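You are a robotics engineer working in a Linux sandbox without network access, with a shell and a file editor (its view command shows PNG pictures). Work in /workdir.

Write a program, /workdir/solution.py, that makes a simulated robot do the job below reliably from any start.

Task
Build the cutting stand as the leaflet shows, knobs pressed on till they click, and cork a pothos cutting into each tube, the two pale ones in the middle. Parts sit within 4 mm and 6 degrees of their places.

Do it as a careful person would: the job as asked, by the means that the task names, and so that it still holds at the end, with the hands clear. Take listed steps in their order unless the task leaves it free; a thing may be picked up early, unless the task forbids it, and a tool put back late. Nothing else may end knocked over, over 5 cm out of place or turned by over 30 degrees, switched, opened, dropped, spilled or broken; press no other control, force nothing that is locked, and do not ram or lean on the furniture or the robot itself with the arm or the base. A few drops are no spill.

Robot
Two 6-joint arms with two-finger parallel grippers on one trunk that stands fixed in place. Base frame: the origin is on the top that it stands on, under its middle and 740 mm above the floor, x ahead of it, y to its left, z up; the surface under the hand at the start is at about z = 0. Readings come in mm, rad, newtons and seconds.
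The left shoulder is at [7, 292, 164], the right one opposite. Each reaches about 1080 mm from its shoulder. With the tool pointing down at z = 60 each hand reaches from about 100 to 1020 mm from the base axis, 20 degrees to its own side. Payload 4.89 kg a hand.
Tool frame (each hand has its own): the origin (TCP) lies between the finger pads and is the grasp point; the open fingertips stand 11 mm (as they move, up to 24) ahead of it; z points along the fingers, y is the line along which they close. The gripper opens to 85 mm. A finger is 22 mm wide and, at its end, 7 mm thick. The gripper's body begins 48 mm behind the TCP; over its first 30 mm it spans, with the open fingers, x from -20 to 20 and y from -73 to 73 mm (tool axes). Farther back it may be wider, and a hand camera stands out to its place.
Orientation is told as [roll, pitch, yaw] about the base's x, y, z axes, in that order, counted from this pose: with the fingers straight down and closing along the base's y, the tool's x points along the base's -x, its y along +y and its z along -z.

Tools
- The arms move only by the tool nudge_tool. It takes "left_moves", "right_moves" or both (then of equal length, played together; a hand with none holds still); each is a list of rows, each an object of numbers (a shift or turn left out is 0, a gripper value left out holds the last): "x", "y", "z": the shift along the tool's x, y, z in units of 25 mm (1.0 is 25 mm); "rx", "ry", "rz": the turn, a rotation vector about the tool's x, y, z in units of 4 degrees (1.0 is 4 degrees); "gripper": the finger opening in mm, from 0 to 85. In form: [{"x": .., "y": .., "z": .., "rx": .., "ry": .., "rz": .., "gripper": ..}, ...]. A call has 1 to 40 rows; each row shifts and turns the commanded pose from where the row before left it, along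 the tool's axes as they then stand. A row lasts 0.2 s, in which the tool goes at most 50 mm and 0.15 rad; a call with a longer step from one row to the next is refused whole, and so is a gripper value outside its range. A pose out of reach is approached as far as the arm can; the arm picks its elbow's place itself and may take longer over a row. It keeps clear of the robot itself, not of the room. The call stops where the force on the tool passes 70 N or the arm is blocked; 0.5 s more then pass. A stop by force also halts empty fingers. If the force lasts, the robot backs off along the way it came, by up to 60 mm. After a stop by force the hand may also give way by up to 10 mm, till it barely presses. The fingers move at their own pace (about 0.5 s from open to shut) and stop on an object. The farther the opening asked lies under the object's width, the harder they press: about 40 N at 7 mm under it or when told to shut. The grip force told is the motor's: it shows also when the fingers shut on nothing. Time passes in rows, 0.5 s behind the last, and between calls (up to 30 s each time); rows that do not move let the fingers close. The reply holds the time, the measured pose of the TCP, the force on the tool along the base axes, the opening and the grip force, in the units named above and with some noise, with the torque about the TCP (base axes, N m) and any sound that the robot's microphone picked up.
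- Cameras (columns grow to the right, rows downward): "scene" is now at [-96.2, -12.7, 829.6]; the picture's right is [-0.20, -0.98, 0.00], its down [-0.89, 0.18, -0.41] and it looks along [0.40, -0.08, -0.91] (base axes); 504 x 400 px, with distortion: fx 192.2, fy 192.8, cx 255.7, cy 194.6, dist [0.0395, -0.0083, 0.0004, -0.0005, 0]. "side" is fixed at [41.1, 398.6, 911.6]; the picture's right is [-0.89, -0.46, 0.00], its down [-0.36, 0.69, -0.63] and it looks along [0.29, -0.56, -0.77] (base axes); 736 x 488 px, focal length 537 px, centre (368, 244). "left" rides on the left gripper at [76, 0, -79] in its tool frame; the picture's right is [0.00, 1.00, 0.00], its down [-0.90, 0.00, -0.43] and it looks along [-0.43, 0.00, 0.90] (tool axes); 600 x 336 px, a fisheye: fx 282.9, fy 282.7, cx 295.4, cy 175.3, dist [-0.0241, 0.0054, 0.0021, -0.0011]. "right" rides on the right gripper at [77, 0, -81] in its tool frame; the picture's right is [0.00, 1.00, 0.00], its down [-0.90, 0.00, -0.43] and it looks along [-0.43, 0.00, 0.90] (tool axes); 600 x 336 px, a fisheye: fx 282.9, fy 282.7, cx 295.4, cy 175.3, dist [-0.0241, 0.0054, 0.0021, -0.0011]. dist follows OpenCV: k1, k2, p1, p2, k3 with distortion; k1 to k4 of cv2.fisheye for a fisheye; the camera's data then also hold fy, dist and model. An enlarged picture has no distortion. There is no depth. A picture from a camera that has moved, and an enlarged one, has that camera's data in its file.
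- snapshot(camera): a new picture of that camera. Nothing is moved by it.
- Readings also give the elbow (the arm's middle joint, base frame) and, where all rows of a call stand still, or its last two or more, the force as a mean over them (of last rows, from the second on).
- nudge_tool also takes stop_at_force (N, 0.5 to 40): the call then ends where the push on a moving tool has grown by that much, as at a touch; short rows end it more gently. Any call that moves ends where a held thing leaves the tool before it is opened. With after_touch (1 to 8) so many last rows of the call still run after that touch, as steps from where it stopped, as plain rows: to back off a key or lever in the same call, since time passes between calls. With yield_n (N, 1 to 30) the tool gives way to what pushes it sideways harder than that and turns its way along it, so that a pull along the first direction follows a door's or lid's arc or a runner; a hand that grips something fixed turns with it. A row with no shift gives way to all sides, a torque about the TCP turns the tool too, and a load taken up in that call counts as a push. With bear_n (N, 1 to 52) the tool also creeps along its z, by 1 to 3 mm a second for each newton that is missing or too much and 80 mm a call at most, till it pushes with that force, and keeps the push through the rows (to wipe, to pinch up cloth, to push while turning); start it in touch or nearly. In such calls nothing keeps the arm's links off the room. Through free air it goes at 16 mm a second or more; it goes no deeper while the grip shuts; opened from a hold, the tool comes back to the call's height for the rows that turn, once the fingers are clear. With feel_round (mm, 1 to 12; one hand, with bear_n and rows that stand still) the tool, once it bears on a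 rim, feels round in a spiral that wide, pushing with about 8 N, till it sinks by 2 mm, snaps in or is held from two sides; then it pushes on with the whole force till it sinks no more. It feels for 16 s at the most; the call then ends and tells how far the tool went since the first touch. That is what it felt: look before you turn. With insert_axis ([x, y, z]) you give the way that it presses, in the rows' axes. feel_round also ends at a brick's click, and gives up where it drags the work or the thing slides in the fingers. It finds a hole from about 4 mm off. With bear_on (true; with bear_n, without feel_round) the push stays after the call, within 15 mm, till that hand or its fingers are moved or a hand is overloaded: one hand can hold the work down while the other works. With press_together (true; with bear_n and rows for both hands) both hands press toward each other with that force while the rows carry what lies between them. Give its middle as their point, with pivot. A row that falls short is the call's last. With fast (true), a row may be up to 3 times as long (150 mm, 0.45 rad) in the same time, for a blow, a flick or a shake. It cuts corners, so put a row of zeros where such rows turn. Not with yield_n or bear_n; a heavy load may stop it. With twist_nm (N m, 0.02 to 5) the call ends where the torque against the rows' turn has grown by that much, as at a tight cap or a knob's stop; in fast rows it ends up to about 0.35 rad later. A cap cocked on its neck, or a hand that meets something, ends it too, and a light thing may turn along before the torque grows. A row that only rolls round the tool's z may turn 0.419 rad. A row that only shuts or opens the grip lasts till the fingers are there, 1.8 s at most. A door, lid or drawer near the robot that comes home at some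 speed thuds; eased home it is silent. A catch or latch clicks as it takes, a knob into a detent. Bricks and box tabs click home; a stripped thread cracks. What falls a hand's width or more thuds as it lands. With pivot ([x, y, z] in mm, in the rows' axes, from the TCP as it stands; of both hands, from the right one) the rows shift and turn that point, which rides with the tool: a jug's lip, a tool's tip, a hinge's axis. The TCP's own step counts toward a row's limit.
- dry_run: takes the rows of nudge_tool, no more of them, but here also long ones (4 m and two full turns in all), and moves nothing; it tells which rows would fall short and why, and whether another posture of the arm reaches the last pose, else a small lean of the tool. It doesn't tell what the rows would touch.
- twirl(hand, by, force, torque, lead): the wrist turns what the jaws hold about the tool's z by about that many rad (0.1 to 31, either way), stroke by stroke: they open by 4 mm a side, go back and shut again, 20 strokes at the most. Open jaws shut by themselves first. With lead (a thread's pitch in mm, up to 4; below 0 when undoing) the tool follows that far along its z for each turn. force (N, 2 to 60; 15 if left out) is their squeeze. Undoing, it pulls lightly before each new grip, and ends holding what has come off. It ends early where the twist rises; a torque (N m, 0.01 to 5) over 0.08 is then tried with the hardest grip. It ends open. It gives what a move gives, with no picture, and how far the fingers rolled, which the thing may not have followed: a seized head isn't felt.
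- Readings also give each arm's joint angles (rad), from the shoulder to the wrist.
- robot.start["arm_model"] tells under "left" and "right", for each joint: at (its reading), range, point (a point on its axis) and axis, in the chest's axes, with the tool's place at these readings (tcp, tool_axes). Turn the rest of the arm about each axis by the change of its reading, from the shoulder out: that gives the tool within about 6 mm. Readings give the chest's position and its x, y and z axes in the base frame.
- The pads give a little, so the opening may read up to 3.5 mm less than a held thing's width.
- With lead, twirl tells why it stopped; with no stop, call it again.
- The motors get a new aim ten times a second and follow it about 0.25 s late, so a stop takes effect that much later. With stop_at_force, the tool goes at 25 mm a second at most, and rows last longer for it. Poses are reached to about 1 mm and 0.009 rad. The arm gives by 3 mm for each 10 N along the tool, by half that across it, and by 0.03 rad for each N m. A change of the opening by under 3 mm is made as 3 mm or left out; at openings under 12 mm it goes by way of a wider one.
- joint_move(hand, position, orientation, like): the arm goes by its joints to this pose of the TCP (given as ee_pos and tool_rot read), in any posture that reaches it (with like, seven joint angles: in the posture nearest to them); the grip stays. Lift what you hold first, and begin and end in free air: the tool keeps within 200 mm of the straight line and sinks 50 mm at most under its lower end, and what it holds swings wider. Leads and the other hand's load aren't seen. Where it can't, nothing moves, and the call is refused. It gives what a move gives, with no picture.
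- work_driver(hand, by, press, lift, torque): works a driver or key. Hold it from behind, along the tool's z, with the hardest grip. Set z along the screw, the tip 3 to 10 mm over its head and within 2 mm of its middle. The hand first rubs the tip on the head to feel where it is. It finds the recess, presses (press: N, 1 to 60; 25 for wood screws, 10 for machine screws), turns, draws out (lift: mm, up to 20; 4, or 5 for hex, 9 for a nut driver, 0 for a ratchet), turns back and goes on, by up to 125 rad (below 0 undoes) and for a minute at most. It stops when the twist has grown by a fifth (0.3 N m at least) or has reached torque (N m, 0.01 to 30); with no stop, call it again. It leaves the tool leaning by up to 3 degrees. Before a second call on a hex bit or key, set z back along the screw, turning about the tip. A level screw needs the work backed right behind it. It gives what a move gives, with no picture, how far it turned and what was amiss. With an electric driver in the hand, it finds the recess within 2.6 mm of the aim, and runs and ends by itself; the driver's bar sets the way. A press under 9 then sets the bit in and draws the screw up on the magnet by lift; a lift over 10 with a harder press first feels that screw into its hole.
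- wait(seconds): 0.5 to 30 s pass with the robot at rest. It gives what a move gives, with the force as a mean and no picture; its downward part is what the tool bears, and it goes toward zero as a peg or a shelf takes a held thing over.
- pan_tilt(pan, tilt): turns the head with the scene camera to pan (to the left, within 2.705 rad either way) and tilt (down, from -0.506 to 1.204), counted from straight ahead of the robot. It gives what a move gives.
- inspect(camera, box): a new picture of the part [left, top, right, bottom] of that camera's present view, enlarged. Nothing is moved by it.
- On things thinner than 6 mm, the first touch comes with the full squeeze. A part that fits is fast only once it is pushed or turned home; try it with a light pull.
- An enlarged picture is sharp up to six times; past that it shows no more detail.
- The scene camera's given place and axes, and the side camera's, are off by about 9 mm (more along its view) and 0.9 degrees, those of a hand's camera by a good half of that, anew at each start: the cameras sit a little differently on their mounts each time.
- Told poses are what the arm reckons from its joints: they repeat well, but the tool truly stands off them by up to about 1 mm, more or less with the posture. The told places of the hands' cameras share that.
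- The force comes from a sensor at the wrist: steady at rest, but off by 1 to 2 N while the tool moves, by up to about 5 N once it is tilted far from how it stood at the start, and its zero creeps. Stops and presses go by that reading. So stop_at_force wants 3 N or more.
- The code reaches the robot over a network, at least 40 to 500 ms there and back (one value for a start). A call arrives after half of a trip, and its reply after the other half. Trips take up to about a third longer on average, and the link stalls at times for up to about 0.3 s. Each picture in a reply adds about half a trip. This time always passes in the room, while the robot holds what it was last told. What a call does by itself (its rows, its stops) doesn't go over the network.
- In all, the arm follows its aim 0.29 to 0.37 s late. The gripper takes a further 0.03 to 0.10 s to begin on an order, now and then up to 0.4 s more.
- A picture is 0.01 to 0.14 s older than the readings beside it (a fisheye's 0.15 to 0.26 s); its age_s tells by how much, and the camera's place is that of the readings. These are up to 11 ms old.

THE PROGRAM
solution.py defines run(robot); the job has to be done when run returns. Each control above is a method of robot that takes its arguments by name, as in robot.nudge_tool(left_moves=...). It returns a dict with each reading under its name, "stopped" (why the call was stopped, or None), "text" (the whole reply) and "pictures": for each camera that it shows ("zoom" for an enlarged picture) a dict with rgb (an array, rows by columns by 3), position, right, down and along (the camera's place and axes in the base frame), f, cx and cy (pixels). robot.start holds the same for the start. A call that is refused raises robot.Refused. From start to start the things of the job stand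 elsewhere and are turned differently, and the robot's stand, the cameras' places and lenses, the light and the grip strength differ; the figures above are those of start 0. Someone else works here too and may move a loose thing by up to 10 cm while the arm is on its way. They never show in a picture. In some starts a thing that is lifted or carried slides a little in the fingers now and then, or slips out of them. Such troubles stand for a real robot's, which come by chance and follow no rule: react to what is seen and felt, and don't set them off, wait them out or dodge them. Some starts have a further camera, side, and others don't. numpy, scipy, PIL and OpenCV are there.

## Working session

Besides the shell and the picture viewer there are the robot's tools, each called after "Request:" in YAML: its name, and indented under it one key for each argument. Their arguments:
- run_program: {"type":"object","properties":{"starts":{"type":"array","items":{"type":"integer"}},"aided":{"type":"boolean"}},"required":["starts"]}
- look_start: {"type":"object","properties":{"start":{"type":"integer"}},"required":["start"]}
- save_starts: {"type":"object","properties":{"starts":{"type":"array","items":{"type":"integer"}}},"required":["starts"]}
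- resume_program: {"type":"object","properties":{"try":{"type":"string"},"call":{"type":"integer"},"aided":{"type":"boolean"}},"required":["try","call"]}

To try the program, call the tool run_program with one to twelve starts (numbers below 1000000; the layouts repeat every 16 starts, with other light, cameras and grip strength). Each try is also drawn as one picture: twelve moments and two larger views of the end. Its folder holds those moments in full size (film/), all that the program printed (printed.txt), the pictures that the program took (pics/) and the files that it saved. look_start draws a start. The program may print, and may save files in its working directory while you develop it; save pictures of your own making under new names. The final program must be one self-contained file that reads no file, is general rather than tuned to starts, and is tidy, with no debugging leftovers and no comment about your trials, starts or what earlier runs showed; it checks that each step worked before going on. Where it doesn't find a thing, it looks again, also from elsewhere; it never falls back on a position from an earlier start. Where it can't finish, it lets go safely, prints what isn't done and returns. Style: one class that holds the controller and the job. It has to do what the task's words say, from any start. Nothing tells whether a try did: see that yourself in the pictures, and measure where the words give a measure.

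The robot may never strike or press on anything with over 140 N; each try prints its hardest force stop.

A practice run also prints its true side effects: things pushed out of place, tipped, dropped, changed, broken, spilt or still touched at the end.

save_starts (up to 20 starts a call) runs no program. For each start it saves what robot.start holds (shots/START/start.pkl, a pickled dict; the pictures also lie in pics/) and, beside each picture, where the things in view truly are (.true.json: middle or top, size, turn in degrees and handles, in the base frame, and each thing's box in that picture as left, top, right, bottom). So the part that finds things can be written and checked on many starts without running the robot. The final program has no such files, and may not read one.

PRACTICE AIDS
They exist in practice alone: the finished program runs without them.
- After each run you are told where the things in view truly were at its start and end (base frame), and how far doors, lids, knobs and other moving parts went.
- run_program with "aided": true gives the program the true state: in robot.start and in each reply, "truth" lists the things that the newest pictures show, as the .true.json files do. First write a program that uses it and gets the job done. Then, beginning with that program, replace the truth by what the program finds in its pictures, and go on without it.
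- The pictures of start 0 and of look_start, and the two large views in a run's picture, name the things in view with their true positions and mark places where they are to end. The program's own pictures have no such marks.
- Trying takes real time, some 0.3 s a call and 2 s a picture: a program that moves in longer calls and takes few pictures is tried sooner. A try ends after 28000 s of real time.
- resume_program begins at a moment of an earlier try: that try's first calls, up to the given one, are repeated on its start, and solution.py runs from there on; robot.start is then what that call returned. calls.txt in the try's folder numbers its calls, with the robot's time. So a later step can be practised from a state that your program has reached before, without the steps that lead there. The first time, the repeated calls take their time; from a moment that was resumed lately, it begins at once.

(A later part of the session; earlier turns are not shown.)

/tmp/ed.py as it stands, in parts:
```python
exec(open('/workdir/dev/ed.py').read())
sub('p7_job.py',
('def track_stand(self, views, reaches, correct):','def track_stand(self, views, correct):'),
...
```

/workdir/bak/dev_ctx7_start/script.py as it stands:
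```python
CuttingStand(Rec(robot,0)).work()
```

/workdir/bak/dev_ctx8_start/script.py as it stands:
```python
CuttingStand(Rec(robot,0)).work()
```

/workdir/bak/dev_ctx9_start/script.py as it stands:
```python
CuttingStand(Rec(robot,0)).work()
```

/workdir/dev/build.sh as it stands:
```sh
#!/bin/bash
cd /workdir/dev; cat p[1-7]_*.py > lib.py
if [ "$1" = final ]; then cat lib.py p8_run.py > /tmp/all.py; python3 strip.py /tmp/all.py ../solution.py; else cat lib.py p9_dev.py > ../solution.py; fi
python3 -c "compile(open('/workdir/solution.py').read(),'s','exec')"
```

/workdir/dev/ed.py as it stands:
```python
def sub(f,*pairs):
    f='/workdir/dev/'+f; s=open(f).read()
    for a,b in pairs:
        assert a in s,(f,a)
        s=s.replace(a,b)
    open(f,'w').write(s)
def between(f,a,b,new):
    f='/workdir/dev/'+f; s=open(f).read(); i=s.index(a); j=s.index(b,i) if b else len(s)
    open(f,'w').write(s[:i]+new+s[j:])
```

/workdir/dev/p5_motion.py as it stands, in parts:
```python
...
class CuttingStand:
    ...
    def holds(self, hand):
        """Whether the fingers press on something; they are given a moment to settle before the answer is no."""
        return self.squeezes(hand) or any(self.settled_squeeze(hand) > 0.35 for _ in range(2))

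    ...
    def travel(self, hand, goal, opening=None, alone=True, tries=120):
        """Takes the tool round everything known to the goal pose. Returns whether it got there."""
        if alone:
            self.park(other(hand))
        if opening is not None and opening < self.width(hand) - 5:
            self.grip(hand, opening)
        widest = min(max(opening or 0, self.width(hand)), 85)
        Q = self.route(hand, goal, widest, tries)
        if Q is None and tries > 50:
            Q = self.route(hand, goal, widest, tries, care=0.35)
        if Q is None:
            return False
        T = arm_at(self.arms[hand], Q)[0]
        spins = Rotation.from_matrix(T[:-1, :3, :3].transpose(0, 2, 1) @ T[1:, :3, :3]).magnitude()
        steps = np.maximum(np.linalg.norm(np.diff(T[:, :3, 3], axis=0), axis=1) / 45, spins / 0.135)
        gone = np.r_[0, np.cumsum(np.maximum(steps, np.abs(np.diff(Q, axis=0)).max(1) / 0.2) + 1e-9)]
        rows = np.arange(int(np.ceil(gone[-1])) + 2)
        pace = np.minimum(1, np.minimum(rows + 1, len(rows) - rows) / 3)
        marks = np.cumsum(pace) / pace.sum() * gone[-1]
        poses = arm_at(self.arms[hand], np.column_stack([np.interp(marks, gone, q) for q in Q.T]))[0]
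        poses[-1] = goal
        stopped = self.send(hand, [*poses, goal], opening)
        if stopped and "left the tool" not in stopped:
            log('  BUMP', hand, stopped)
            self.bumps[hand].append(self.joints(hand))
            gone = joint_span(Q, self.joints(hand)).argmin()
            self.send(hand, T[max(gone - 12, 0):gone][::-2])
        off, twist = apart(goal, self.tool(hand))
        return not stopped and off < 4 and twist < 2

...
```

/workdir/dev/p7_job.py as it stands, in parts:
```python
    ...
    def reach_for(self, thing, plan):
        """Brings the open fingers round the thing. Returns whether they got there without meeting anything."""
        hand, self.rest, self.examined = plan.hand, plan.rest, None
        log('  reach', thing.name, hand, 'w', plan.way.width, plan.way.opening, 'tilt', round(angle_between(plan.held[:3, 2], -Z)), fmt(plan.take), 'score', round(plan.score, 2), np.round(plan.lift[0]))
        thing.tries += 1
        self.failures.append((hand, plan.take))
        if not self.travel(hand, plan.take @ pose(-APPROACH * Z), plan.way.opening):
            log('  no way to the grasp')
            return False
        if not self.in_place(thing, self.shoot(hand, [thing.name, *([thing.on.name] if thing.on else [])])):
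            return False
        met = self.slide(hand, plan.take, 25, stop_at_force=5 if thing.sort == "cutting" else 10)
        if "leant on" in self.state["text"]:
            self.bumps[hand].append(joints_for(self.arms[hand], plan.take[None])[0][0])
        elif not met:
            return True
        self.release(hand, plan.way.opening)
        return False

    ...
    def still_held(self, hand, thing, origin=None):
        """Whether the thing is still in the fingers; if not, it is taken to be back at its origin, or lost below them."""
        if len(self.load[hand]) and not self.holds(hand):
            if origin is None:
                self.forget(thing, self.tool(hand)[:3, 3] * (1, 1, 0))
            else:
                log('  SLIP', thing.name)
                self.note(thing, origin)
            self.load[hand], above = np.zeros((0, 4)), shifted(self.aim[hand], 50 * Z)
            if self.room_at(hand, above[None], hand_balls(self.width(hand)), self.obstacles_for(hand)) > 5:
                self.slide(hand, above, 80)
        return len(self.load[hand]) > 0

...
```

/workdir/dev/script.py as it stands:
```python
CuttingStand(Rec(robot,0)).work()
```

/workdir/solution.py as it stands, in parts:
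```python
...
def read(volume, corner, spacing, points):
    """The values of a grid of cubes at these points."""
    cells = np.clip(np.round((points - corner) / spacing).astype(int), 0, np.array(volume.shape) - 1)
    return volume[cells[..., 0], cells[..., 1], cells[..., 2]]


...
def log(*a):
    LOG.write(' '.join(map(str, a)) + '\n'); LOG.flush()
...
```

```bash
cd /workdir && cat > /tmp/e.py <<'EOF'
exec(open('/workdir/dev/ed.py').read())
sub('p7_job.py',('''        if len(self.load[hand]) and not self.holds(hand):
''','''        if len(self.load[hand]) and not self.holds(hand):
            print(f"The {thing.sort} slipped out of the {hand} hand as it was {'carried' if origin is None else 'lifted'}.")
'''),
('''        elif not met:
            return True
''','''        elif not met:
            return True
        print(f"The {hand} hand was stopped short of the {thing.sort}, and backs off.")
'''))
sub('p5_motion.py',('''            log('  BUMP', hand, stopped)
''','''            log('  BUMP', hand, stopped)
            print(f"The {hand} arm was stopped on its way, and backs off.")
'''))
EOF
python /tmp/e.py && mkdir -p bak/dev_ctx16c && cp dev/p[1-9]_*.py bak/dev_ctx16c/ && dev/build.sh final && cp solution.py bak/final_v3.py && python dev/lint.py solution.py | tail -4 && diff bak/final_v2.py solution.py
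```

```text
unknown attrs set()
unused methods/attrs {'work'}
unused globals ['run']
long lines 0 lines 2403
737a738,744
> def fixture(boards, posts=()):
>     """A thing of pine that stands on the top. It is sought by the upper face of each of its level boards."""
>     probe = np.vstack([stencil([solid], solid[:, 2].max()) for solid in boards]) / (1, 1, 1, len(boards))
>     return SimpleNamespace(tint="pine", solids=[*boards, *posts],
>                            rests=[SimpleNamespace(pose=np.eye(4), period=180, probe=probe)])
> 
> 
765,768c772,774
< RACK = loose("pine", [brick((-115, 115), (-35, 35), (0, 42))], [(np.eye(3), 0, 180)])
< HOLDER = loose("pine", [brick((-150, 150), (-22, 22), (90, 102)), brick((-150, 150), (-35, 35), (0, 8)),
<                         brick((-150, -138), (-22, 22), (8, 90)), brick((138, 150), (-22, 22), (8, 90))],
<                [(np.eye(3), 0, 180)])
---
> RACK = fixture([brick((-115, 115), (-35, 35), (0, 42))])
> HOLDER = fixture([brick((-150, 150), (-22, 22), (90, 102)), brick((-150, 150), (-35, 35), (0, 8))],
>                  [brick((-150, -138), (-22, 22), (8, 90)), brick((138, 150), (-22, 22), (8, 90))])
1419a1426
>             print(f"The {hand} arm was stopped on its way, and backs off.")
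1601c1608
<         self.holder = self.add("holder", locate(HOLDER, views)[0][1])
---
>         self.holder = self.add("holder", locate(HOLDER, views, 5)[0][1])
1967a1975
>         print(f"The {hand} hand was stopped short of the {thing.sort}, and backs off.")
2041a2050
>             print(f"The {thing.sort} slipped out of the {hand} hand as it was {'carried' if origin is None else 'lifted'}.")
```

Request:
run_program:
  starts: [238,237,235,228,227,254]

```text
start 238: the program ran to its end; ended at 1529 s after 608 calls; force stops 0; side effects: none; picture: runs/075_start238/film.png
truly, at the start (base frame, mm): stand plinth middle [304.0, 103.0, 14.0], turned 89.0 degrees; wooden upright middle [417.0, 169.0, 9.0], turned 89.0 degrees; wooden upright middle [409.0, -47.0, 9.0], turned -139.0 degrees; tube rail middle [136.0, 94.0, 8.0], turned -81.0 degrees; glass tube middle [252.0, 343.0, 79.0], turned 105.0 degrees; glass tube middle [306.0, 357.0, 79.0], turned 105.0 degrees; glass tube middle [360.0, 372.0, 79.0], turned 105.0 degrees; glass tube middle [414.0, 386.0, 79.0], turned 105.0 degrees; dark pothos cutting middle [189.0, -20.0, 32.0], turned 122.0 degrees; pale pothos cutting middle [174.0, -268.0, 11.0], turned 78.0 degrees; pale pothos cutting middle [420.0, -157.0, 9.0], turned 83.0 degrees; dark pothos cutting middle [271.0, -310.0, 14.0], turned -85.0 degrees; brass knob middle [146.0, 309.0, 12.0], turned -103.0 degrees; brass knob middle [-60.0, 310.0, 12.0], turned -149.0 degrees; board stack leaflet middle [578.0, 660.0, 133.0], turned -90.0 degrees; cutting stand leaflet middle [569.0, 53.0, 133.0], turned -85.0 degrees
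truly, at the end (base frame, mm): stand plinth middle [304.0, 103.0, 14.0], turned 89.0 degrees; wooden upright middle [302.0, -52.0, 76.0], turned -90.0 degrees; wooden upright middle [305.0, 258.0, 76.0], turned 89.0 degrees; tube rail middle [303.0, 103.0, 121.0], turned -90.0 degrees; glass tube middle [303.0, 4.0, 83.0], turned 45.0 degrees; glass tube middle [304.0, 70.0, 83.0], turned 45.0 degrees; glass tube middle [304.0, 136.0, 83.0], turned 60.0 degrees; glass tube middle [304.0, 202.0, 83.0], turned 74.0 degrees; dark pothos cutting middle [304.0, 202.0, 159.0], turned -100.0 degrees; pale pothos cutting middle [300.0, 74.0, 154.0], turned 137.0 degrees; pale pothos cutting middle [305.0, 131.0, 154.0], turned -79.0 degrees; dark pothos cutting middle [303.0, 4.0, 159.0], turned -170.0 degrees; brass knob middle [305.0, 258.0, 140.0], turned -103.0 degrees; brass knob middle [302.0, -52.0, 140.0], turned -104.0 degrees

start 237: the program ran to its end; ended at 1350 s after 532 calls; force stops 0; side effects: none; picture: runs/075_start237/film.png
truly, at the start (base frame, mm): stand plinth middle [372.0, -70.0, 14.0], turned -92.0 degrees; wooden upright middle [475.0, 84.0, 9.0], turned 100.0 degrees; wooden upright middle [477.0, -167.0, 9.0], turned -84.0 degrees; tube rail middle [155.0, -49.0, 8.0], turned -93.0 degrees; glass tube middle [291.0, 235.0, 79.0], turned 81.0 degrees; glass tube middle [346.0, 226.0, 79.0], turned 81.0 degrees; glass tube middle [402.0, 218.0, 79.0], turned 81.0 degrees; glass tube middle [457.0, 210.0, 79.0], turned 81.0 degrees; dark pothos cutting middle [278.0, -260.0, 14.0], turned 1.0 degrees; pale pothos cutting middle [299.0, -220.0, 12.0], turned -157.0 degrees; pale pothos cutting middle [533.0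, -478.0, 12.0], turned 140.0 degrees; dark pothos cutting middle [297.0, -124.0, 28.0], turned -140.0 degrees; brass knob middle [110.0, 194.0, 12.0], turned -125.0 degrees; brass knob middle [193.0, 187.0, 12.0], turned -117.0 degrees; cutting stand leaflet middle [627.0, -45.0, 133.0], turned -89.0 degrees; cutting holder middle [459.0, -346.0, 51.0], turned -97.0 degrees
truly, at the end (base frame, mm): stand plinth middle [372.0, -70.0, 14.0], turned -92.0 degrees; wooden upright middle [367.0, -225.0, 76.0], turned -92.0 degrees; wooden upright middle [378.0, 85.0, 76.0], turned 88.0 degrees; tube rail middle [373.0, -70.0, 121.0], turned -92.0 degrees; glass tube middle [376.0, 29.0, 83.0], turned 58.0 degrees; glass tube middle [373.0, -37.0, 83.0], turned 58.0 degrees; glass tube middle [371.0, -103.0, 83.0], turned 43.0 degrees; glass tube middle [369.0, -168.0, 83.0], turned 42.0 degrees; dark pothos cutting middle [369.0, -169.0, 159.0], turned -28.0 degrees; pale pothos cutting middle [373.0, -108.0, 154.0], turned -65.0 degrees; pale pothos cutting middle [376.0, -42.0, 154.0], turned -65.0 degrees; dark pothos cutting middle [376.0, 29.0, 159.0], turned 167.0 degrees; brass knob middle [378.0, 85.0, 140.0], turned -112.0 degrees; brass knob middle [367.0, -225.0, 140.0], turned -135.0 degrees

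start 235: the program ran to its end; ended at 2441 s after 920 calls; force stops 0; side effects: none; picture: runs/075_start235/film.png
truly, at the start (base frame, mm): stand plinth middle [372.0, 94.0, 14.0], turned -90.0 degrees; wooden upright middle [489.0, 212.0, 9.0], turned 89.0 degrees; wooden upright middle [486.0, -27.0, 9.0], turned -95.0 degrees; tube rail middle [238.0, 76.0, 8.0], turned -90.0 degrees; glass tube middle [325.0, 354.0, 79.0], turned 93.0 degrees; glass tube middle [381.0, 357.0, 79.0], turned 93.0 degrees; glass tube middle [437.0, 359.0, 79.0], turned 93.0 degrees; glass tube middle [493.0, 362.0, 79.0], turned 93.0 degrees; dark pothos cutting middle [242.0, -53.0, 45.0], turned -64.0 degrees; pale pothos cutting middle [229.0, -35.0, 27.0], turned -126.0 degrees; pale pothos cutting middle [592.0, -177.0, 19.0], turned -86.0 degrees; dark pothos cutting middle [250.0, 112.0, 29.0], turned -42.0 degrees; brass knob middle [131.0, 280.0, 12.0], turned 90.0 degrees; brass knob middle [123.0, 160.0, 12.0], turned 93.0 degrees; spacer batten middle [382.0, 580.0, 10.0], turned 180.0 degrees; spacer batten middle [325.0, 580.0, 10.0], turned 180.0 degrees
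truly, at the end (base frame, mm): stand plinth middle [372.0, 94.0, 14.0], turned -90.0 degrees; wooden upright middle [372.0, 249.0, 76.0], turned 90.0 degrees; wooden upright middle [372.0, -61.0, 76.0], turned -90.0 degrees; tube rail middle [372.0, 93.0, 121.0], turned -90.0 degrees; glass tube middle [324.0, 354.0, 79.0], turned 92.0 degrees; glass tube middle [373.0, -5.0, 83.0], turned 45.0 degrees; glass tube middle [371.0, 61.0, 83.0], turned 45.0 degrees; glass tube middle [373.0, 127.0, 83.0], turned 60.0 degrees; dark pothos cutting middle [114.0, -136.0, 14.0], turned -170.0 degrees; pale pothos cutting middle [328.0, -352.0, 11.0], turned -139.0 degrees; pale pothos cutting middle [592.0, -177.0, 19.0], turned -86.0 degrees; dark pothos cutting middle [542.0, -285.0, 14.0], turned -96.0 degrees; brass knob middle [372.0, 249.0, 140.0], turned 105.0 degrees; brass knob middle [372.0, -61.0, 141.0], turned 64.0 degrees; cutting holder middle [358.0, -177.0, 51.0], turned -91.0 degrees; cutting stand leaflet middle [628.0, 90.0, 133.0], turned -90.0 degrees
The left arm was stopped on its way, and backs off.
The left arm was stopped on its way, and backs off.
The left arm was stopped on its way, and backs off.
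Not done: the tube, 99 mm from the plinth's middle.
Not done: the dark cutting, 99 mm from the plinth's middle.
Not done: the pale cutting, 33 mm from the plinth's middle.
Not done: the pale cutting, -33 mm from the plinth's middle.
Not done: the dark cutting, -99 mm from the plinth's middle.

start 228: the program ran to its end; ended at 1246 s after 523 calls; force stops 0; side effects: none; picture: runs/075_start228/film.png
truly, at the start (base frame, mm): stand plinth middle [346.0, 52.0, 14.0], turned -94.0 degrees; wooden upright middle [457.0, 191.0, 9.0], turned 96.0 degrees; wooden upright middle [471.0, -41.0, 9.0], turned -92.0 degrees; tube rail middle [229.0, 9.0, 8.0], turned -89.0 degrees; glass tube middle [266.0, 348.0, 79.0], turned 88.0 degrees; glass tube middle [322.0, 347.0, 79.0], turned 88.0 degrees; glass tube middle [378.0, 345.0, 79.0], turned 88.0 degrees; glass tube middle [434.0, 343.0, 79.0], turned 88.0 degrees; dark pothos cutting middle [153.0, -123.0, 14.0], turned -133.0 degrees; pale pothos cutting middle [114.0, 23.0, 33.0], turned 48.0 degrees; pale pothos cutting middle [626.0, -215.0, 12.0], turned -6.0 degrees; dark pothos cutting middle [357.0, -277.0, 21.0], turned -151.0 degrees; brass knob middle [88.0, 195.0, 12.0], turned 147.0 degrees; board stack leaflet middle [628.0, 610.0, 133.0], turned -90.0 degrees; spacer batten middle [496.0, 530.0, 10.0], turned -180.0 degrees; cutting holder middle [353.0, -242.0, 51.0], turned -90.0 degrees
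truly, at the end (base frame, mm): stand plinth middle [346.0, 52.0, 14.0], turned -94.0 degrees; wooden upright middle [336.0, -103.0, 76.0], turned -93.0 degrees; wooden upright middle [356.0, 207.0, 76.0], turned 86.0 degrees; tube rail middle [346.0, 52.0, 121.0], turned -94.0 degrees; glass tube middle [352.0, 152.0, 83.0], turned 42.0 degrees; glass tube middle [348.0, 85.0, 83.0], turned 41.0 degrees; glass tube middle [345.0, 19.0, 83.0], turned 42.0 degrees; glass tube middle [340.0, -47.0, 83.0], turned 42.0 degrees; dark pothos cutting middle [340.0, -47.0, 159.0], turned -135.0 degrees; pale pothos cutting middle [352.0, 89.0, 154.0], turned 39.0 degrees; pale pothos cutting middle [346.0, 24.0, 154.0], turned 69.0 degrees; dark pothos cutting middle [352.0, 151.0, 159.0], turned -49.0 degrees; brass knob middle [356.0, 207.0, 140.0], turned 31.0 degrees; brass knob middle [336.0, -103.0, 140.0], turned 143.0 degrees
The cutting slipped out of the right hand as it was carried.

start 227: the program ran to its end; ended at 998 s after 435 calls; force stops 0; side effects: none; picture: runs/075_start227/film.png
truly, at the start (base frame, mm): stand plinth middle [351.0, 20.0, 14.0], turned -80.0 degrees; wooden upright middle [495.0, 94.0, 9.0], turned 93.0 degrees; wooden upright middle [479.0, -93.0, 9.0], turned -93.0 degrees; tube rail middle [231.0, 27.0, 8.0], turned -89.0 degrees; glass tube middle [302.0, 292.0, 79.0], turned 107.0 degrees; glass tube middle [356.0, 309.0, 79.0], turned 107.0 degrees; glass tube middle [409.0, 325.0, 79.0], turned 107.0 degrees; glass tube middle [463.0, 342.0, 79.0], turned 107.0 degrees; dark pothos cutting middle [113.0, -241.0, 14.0], turned -83.0 degrees; pale pothos cutting middle [313.0, -220.0, 101.0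], turned -175.0 degrees; pale pothos cutting middle [418.0, -340.0, 12.0], turned 124.0 degrees; dark pothos cutting middle [118.0, -124.0, 14.0], turned 104.0 degrees; brass knob middle [179.0, 344.0, 12.0], turned -160.0 degrees; brass knob middle [131.0, 160.0, 12.0], turned 31.0 degrees; board stack leaflet middle [628.0, 610.0, 133.0], turned -90.0 degrees; spacer batten middle [496.0, 530.0, 10.0], turned -180.0 degrees
truly, at the end (base frame, mm): stand plinth middle [351.0, 20.0, 14.0], turned -80.0 degrees; wooden upright middle [323.0, 172.0, 76.0], turned 101.0 degrees; wooden upright middle [379.0, -133.0, 76.0], turned -80.0 degrees; tube rail middle [351.0, 20.0, 121.0], turned -80.0 degrees; glass tube middle [369.0, -77.0, 83.0], turned 56.0 degrees; glass tube middle [357.0, -12.0, 83.0], turned 56.0 degrees; glass tube middle [345.0, 52.0, 83.0], turned 71.0 degrees; glass tube middle [333.0, 117.0, 83.0], turned 71.0 degrees; dark pothos cutting middle [369.0, -78.0, 159.0], turned 100.0 degrees; pale pothos cutting middle [351.0, -11.0, 154.0], turned 166.0 degrees; pale pothos cutting middle [348.0, 48.0, 154.0], turned -52.0 degrees; dark pothos cutting middle [333.0, 117.0, 159.0], turned 157.0 degrees; brass knob middle [323.0, 172.0, 140.0], turned -177.0 degrees; brass knob middle [379.0, -133.0, 140.0], turned 27.0 degrees

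start 254: the program ran to its end; ended at 1541 s after 612 calls; force stops 0; side effects: none; picture: runs/075_start254/film.png
truly, at the start (base frame, mm): stand plinth middle [304.0, 103.0, 14.0], turned 89.0 degrees; wooden upright middle [417.0, 169.0, 9.0], turned 89.0 degrees; wooden upright middle [409.0, -46.0, 9.0], turned -139.0 degrees; tube rail middle [136.0, 94.0, 8.0], turned -81.0 degrees; glass tube middle [252.0, 343.0, 79.0], turned 105.0 degrees; glass tube middle [306.0, 358.0, 79.0], turned 105.0 degrees; glass tube middle [360.0, 372.0, 79.0], turned 105.0 degrees; glass tube middle [414.0, 386.0, 79.0], turned 105.0 degrees; dark pothos cutting middle [189.0, -20.0, 32.0], turned 122.0 degrees; pale pothos cutting middle [175.0, -267.0, 11.0], turned 78.0 degrees; pale pothos cutting middle [420.0, -157.0, 9.0], turned 83.0 degrees; dark pothos cutting middle [271.0, -310.0, 14.0], turned -85.0 degrees; brass knob middle [146.0, 309.0, 12.0], turned -103.0 degrees; brass knob middle [-60.0, 310.0, 12.0], turned -149.0 degrees; board stack leaflet middle [577.0, 660.0, 133.0], turned -90.0 degrees; spacer batten middle [446.0, 580.0, 10.0], turned -180.0 degrees
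truly, at the end (base frame, mm): stand plinth middle [304.0, 103.0, 14.0], turned 89.0 degrees; wooden upright middle [303.0, -52.0, 76.0], turned -91.0 degrees; wooden upright middle [305.0, 258.0, 76.0], turned 90.0 degrees; tube rail middle [305.0, 103.0, 121.0], turned -91.0 degrees; glass tube middle [303.0, 4.0, 83.0], turned 44.0 degrees; glass tube middle [304.0, 70.0, 83.0], turned 43.0 degrees; glass tube middle [305.0, 137.0, 83.0], turned 59.0 degrees; glass tube middle [305.0, 202.0, 83.0], turned 75.0 degrees; dark pothos cutting middle [304.0, 202.0, 159.0], turned -101.0 degrees; pale pothos cutting middle [305.0, 76.0, 154.0], turned 86.0 degrees; pale pothos cutting middle [310.0, 134.0, 154.0], turned -34.0 degrees; dark pothos cutting middle [304.0, 4.0, 159.0], turned -170.0 degrees; brass knob middle [305.0, 258.0, 140.0], turned -59.0 degrees; brass knob middle [303.0, -52.0, 140.0], turned -105.0 degrees
```

```bash
cd /workdir; cmp solution.py bak/final_v3.py && echo same; ls runs/075_start235; cat runs/075_start235/printed.txt; tail -30 runs/075_start235/calls.txt | cut -c1-200
```

```text
same
calls.txt
film
film.png
pics
printed.txt
solution.py
The left arm was stopped on its way, and backs off.
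The left arm was stopped on its way, and backs off.
The left arm was stopped on its way, and backs off.
Not done: the tube, 99 mm from the plinth's middle.
Not done: the dark cutting, 99 mm from the plinth's middle.
Not done: the pale cutting, 33 mm from the plinth's middle.
Not done: the pale cutting, -33 mm from the plinth's middle.
Not done: the dark cutting, -99 mm from the plinth's middle.
891 2364.1 s nudge_tool
892 2364.3 s inspect
893 2376.6 s nudge_tool
894 2381.2 s nudge_tool
895 2381.5 s inspect
896 2384.6 s nudge_tool
897 2384.8 s inspect
898 2387.5 s nudge_tool
899 2387.7 s inspect
900 2396.5 s nudge_tool
901 2396.8 s inspect
902 2400.0 s nudge_tool
903 2400.2 s inspect
904 2405.2 s nudge_tool
905 2405.5 s inspect
906 2411.7 s nudge_tool
907 2411.9 s inspect
908 2417.2 s nudge_tool
909 2417.5 s inspect
910 2420.6 s nudge_tool
911 2420.9 s inspect
912 2423.4 s nudge_tool
913 2423.6 s inspect
914 2431.9 s nudge_tool
915 2434.4 s nudge_tool
916 2434.6 s inspect
917 2437.7 s nudge_tool
918 2437.9 s inspect
919 2440.8 s nudge_tool
920 2441.1 s inspect
```

```bash
cd /workdir; cat dev/p5_motion.py; ls runs/075_start235/film
```

```text
# ---------------------------------------------------------------- the robot at work

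APPROACH, HOVER = 50, 14

# An arm at rest is folded on its own side, or swung inward where its shoulder's housing would be in the way.
FOLDED = {hand: np.array([swing, -0.45, 1.25, 0.8, np.pi / 2, 0]) for hand, swing in zip(HANDS, (-0.5, 0.3))}
SWUNG_IN = np.array([1.1, -0.1, 1.0, 2.1, np.pi / 2, 0])


class CuttingStand:
    """The controller of both arms, and the job."""

    def __init__(self, robot):
        self.robot, self.state = robot, robot.start
        self.arms = {hand: make_arm(hand, robot.start) for hand in HANDS}
        self.aim = {hand: self.tool(hand) for hand in HANDS}
        self.opening = {hand: 85.0 for hand in HANDS}
        self.load = {hand: np.zeros((0, 4)) for hand in HANDS}
        self.mount = {hand: np.linalg.inv(self.tool(hand)) @ told_camera(robot.start["pictures"][hand]) for hand in HANDS}
        self.eye = {hand: SimpleNamespace(fix=np.eye(4), cast=None) for hand in HANDS}
        self.blocks = {"trunk": trunk_blocks(self.arms.values()), "guard": guard_blocks(self.arms.values()),
                       "top": [block(pose(-500 * Z), (3000, 3000, 500))], "walls": wall_blocks(),
                       "unseen": [block(pose((510, 0, 0)), (220, 900, 200)), block(pose((680, 0, 0)), (70, 900, 268))]}
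        self.rest = dict(FOLDED)
        self.random = np.random.default_rng(0)
        self.things, self.numbers, self.unseen = [], itertools.count(), np.ones(len(CELLS))
        self.last_seen, self.lost = {sort: [] for sort in KINDS}, []
        self.plinth = self.holder = self.rack = self.examined = None
        self.failures, self.bumps, self.clicks, self.holder_shift = [], {hand: [] for hand in HANDS}, 0, np.zeros(3)

    # ------------------------------------------------------------ moving

    def tool(self, hand):
        axes = Rotation.from_euler("xyz", self.state[hand + "_tool_rot"]).as_matrix() @ FINGERS_DOWN
        return pose(self.state[hand + "_ee_pos"], axes)

    def width(self, hand):
        return self.state[hand + "_grip_width"]

    def joints(self, hand):
        return joints_for(self.arms[hand], self.aim[hand][None])[0][0]

    def squeezes(self, hand):
        return self.state[hand + "_finger_force"] > 0.35

    def holds(self, hand):
        """Whether the fingers press on something; they are given a moment to settle before the answer is no."""
        return self.squeezes(hand) or any(self.settled_squeeze(hand) > 0.35 for _ in range(2))

    def send(self, hand, poses, opening=None, **options):
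        """Plays tool poses, one a row. Returns why the robot stopped early, or None."""
        stopped = None
        while len(poses) and not stopped:
            poses = in_rows([self.aim[hand], *poses])
            now, poses = poses[:40], poses[40:]
            rows = [row_between(A, B) for A, B in zip([self.aim[hand], *now], now)]
            if opening is not None:
                rows[0]["gripper"] = self.opening[hand] = float(opening)
            self.state = self.robot.nudge_tool(**{hand + "_moves": rows}, **options)
            tool, stopped, opening = self.tool(hand), self.state["stopped"], None
            self.clicks += "heard:" in self.state["text"] and "snap" in self.state["text"]
            off, twist = apart(now[-1], tool)
            if not stopped and off > 2.5 and "out of reach" in self.state["text"]:
                stopped = "out of reach"
                self.bumps[hand].append(joints_for(self.arms[hand], now[-1:])[0][0])
            self.aim[hand] = tool if stopped or off > 2.5 or twist > 1.2 else now[-1].copy()
            if stopped and "left the tool" in stopped and self.squeezes(hand):
                passed = np.argmin([sum(apart(T, tool)) for T in now])
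                poses, stopped = np.concatenate([now[max(passed, 1):], poses]), None
        return stopped

    def slide(self, hand, goal, speed=150, **options):
        """Moves the tool on a straight line, at this speed in mm a second."""
        way, twist = apart(self.aim[hand], goal)
        rows = int(np.ceil(max(way / (0.2 * speed), twist / 7, 1)))
        return self.send(hand, between(self.aim[hand], goal, np.arange(1, rows + 1) / rows), **options)

    def grip(self, hand, opening):
        self.send(hand, [self.aim[hand]], opening)

    def settled_squeeze(self, hand):
        self.send(hand, [self.aim[hand]] * 2)
        return self.state[hand + "_finger_force"]

    def pinch(self, hand, width, force):
        """Closes lightly on something soft of this width, and a little deeper each time that this force isn't reached.

        Jaws that end short of their order squeeze hard. So the last order is only 2.6 mm under the present opening:
        they make it as their least step of 3 mm, and still get there against the load.
        """
        def squeeze():
            return np.mean([self.settled_squeeze(hand) for _ in range(3)])

        for spare in (0.1, -0.2, -0.5, -0.8):
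            for more in (6.3, 3.15, 0):
                self.grip(hand, width + spare + more)
                if self.squeezes(hand) and squeeze() > 1.4:
                    return
            self.grip(hand, self.width(hand) - 2.6)
            if squeeze() > force:
                return

    def obstacles(self, without=()):
        return [b for name, blocks in self.blocks.items() if name not in without for b in blocks]

    def obstacles_for(self, hand, without=()):
        """What a hand has to keep clear of while the other arm is at rest."""
        return self.obstacles(without) + self.arm_blocks(other(hand), self.rest[other(hand)])

    def arm_blocks(self, hand, Q):
        T, joints = arm_at(self.arms[hand], Q[None])
        blocks = [rod(a[0], b[0], radius + 20) for a, b, radius, _ in arm_rods(self.arms[hand], joints)]
        blocks += ball_blocks(T[0], self.load[hand][::len(self.load[hand]) // 12 + 1], 25)
        return blocks + [block(T[0] @ pose((20, 0, -65)), (70, 65, 85), 25)]

    def clearance(self, hand, Q, balls, blocks):
        """How far the arm and the balls on its tool stay from the blocks and the arm, for each row of joint angles."""
        T, joints = arm_at(self.arms[hand], Q)
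        rods = arm_rods(self.arms[hand], joints)
        (centres, radii), at = arm_balls(rods), placed_balls(T, balls)
        upper, wrist = rods[0][3] + rods[1][3], rods[-1][3]
        least = np.minimum(gap(at, balls[:, 3], blocks), gap(centres[:, upper:], radii[upper:] + 8, blocks))
        foreign = [b for b in blocks if not any(b is own for own in self.blocks["trunk"] + self.blocks["guard"])]
        for shoulder in ((centres[:, :upper], radii[:upper] + 8), keel_balls(self.arms[hand], joints)):
            least = np.minimum(least, 5 * gap(*shoulder, foreign))
        least = np.minimum(least, rod_gap(at, balls[:, 3], *rods[3][:3]) - 3)
        for a, b, radius, _ in rods[:2]:
            least = np.minimum(least, rod_gap(at, balls[:, 3], a, b, radius + 23))
            least = np.minimum(least, rod_gap(centres[:, -wrist:], radii[-wrist:], a, b, radius + 33))
        for bump in self.bumps[hand]:
            least = np.minimum(least, 10 * joint_span(Q, bump) - 50)
        return least

    def room_at(self, hand, T, balls, blocks):
        """The clearance at each of the tool poses; far below zero where a pose is out of reach."""
        Q, reached = joints_for(self.arms[hand], T)
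        room = np.full(len(T), -1e3)
        if reached.any():
            room[reached] = self.clearance(hand, Q[reached], balls, blocks)
        return room

    def route(self, hand, goal, opening, tries, care=1.0):
        """Joint angles, closely spaced, along a free way to the goal pose; None if no way is found.

        Away from its ends, the way keeps more and more clear of all that is known, and high over what isn't.
        """
        arm, ends = self.arms[hand], np.stack([self.aim[hand], goal])
        (first, last), (_, reached) = joints_for(arm, ends)
        balls = np.vstack([pad_balls(opening), hand_balls(opening), self.load[hand]])
        blocks = self.obstacles() + self.arm_blocks(other(hand), self.joints(other(hand)))
        rooms, heights = self.clearance(hand, np.stack([first, last]), balls, blocks), lowest(ends, balls)

        def free_part(a, b):
            Q = np.linspace(a, b, int(joint_span(a, b)) + 2)
            T = arm_at(arm, Q)[0]
            off = np.linalg.norm(T[:, None, :3, 3] - ends[:, :3, 3], axis=2)
            free = self.clearance(hand, Q, balls, blocks) >= np.minimum(25 * care, (rooms + 0.1 * care * off).min(1)) - 1.5
            free &= lowest(T, balls) >= care * np.minimum(140, (heights + 0.25 * off).min(1) - 15)
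            free &= np.abs(joints_for(arm, T)[0] - Q).max(1) < 0.01
            return Q[:np.argmin([*free, False])]

        def waypoint(turns, corner):
            """Above the ends at first; then near the corner, or on the way from it to a posture with the hand high."""
            T = arm_at(arm, corner[None])[0]
            by = (60, 140, 260)[turns] * Z if turns < 3 else self.random.uniform((-120, -120, -20), (120, 120, 160))
            (near,), (fine,) = joints_for(arm, shifted(T, by))
            high = self.random.uniform((-0.6, -0.4, 0.9, 0.8, 1.2, -2), (1.2, 0.5, 2.0, 2.2, 1.9, 2))
            return near if fine and (turns < 3 or turns % 2) else corner + (high - corner) * self.random.uniform(0.2, 1, 6)

        return connect(first, last, free_part, waypoint, tries) if reached and rooms[1] > -3 else None

    def travel(self, hand, goal, opening=None, alone=True, tries=120):
        """Takes the tool round everything known to the goal pose. Returns whether it got there."""
        if alone:
            self.park(other(hand))
        if opening is not None and opening < self.width(hand) - 5:
            self.grip(hand, opening)
        widest = min(max(opening or 0, self.width(hand)), 85)
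        Q = self.route(hand, goal, widest, tries)
        if Q is None and tries > 50:
            Q = self.route(hand, goal, widest, tries, care=0.35)
        if Q is None:
            return False
        T = arm_at(self.arms[hand], Q)[0]
        spins = Rotation.from_matrix(T[:-1, :3, :3].transpose(0, 2, 1) @ T[1:, :3, :3]).magnitude()
        steps = np.maximum(np.linalg.norm(np.diff(T[:, :3, 3], axis=0), axis=1) / 45, spins / 0.135)
        gone = np.r_[0, np.cumsum(np.maximum(steps, np.abs(np.diff(Q, axis=0)).max(1) / 0.2) + 1e-9)]
        rows = np.arange(int(np.ceil(gone[-1])) + 2)
        pace = np.minimum(1, np.minimum(rows + 1, len(rows) - rows) / 3)
        marks = np.cumsum(pace) / pace.sum() * gone[-1]
        poses = arm_at(self.arms[hand], np.column_stack([np.interp(marks, gone, q) for q in Q.T]))[0]
        poses[-1] = goal
        stopped = self.send(hand, [*poses, goal], opening)
        if stopped and "left the tool" not in stopped:
            log('  BUMP', hand, stopped)
            print(f"The {hand} arm was stopped on its way, and backs off.")
            self.bumps[hand].append(self.joints(hand))
            gone = joint_span(Q, self.joints(hand)).argmin()
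            self.send(hand, T[max(gone - 12, 0):gone][::-2])
        off, twist = apart(goal, self.tool(hand))
        return not stopped and off < 4 and twist < 2

    def rests_for(self, place):
        """The postures of rest that may leave room at this place, the likelier first."""
        hand = nearer_hand(place)
        away = gap(place[None, None], np.array([200]), self.arm_blocks(hand, FOLDED[hand])[:1])[0] + 200
        rests = [dict(FOLDED), {**FOLDED, hand: SWUNG_IN}]
        return rests[::-1] if away < 60 else rests[:1 + (away < 200)]

    def park(self, hand):
        """Takes the arm to its posture of rest, if it isn't there yet."""
        rest = arm_at(self.arms[hand], self.rest[hand][None])[0][0]
        return apart(rest, self.aim[hand])[0] < 5 or self.travel(hand, rest, alone=False)
00_0s.png
01_52s.png
02_107s.png
03_223s.png
04_363s.png
05_573s.png
06_797s.png
07_1117s.png
08_1384s.png
09_1710s.png
10_1995s.png
11_2441s.png
```

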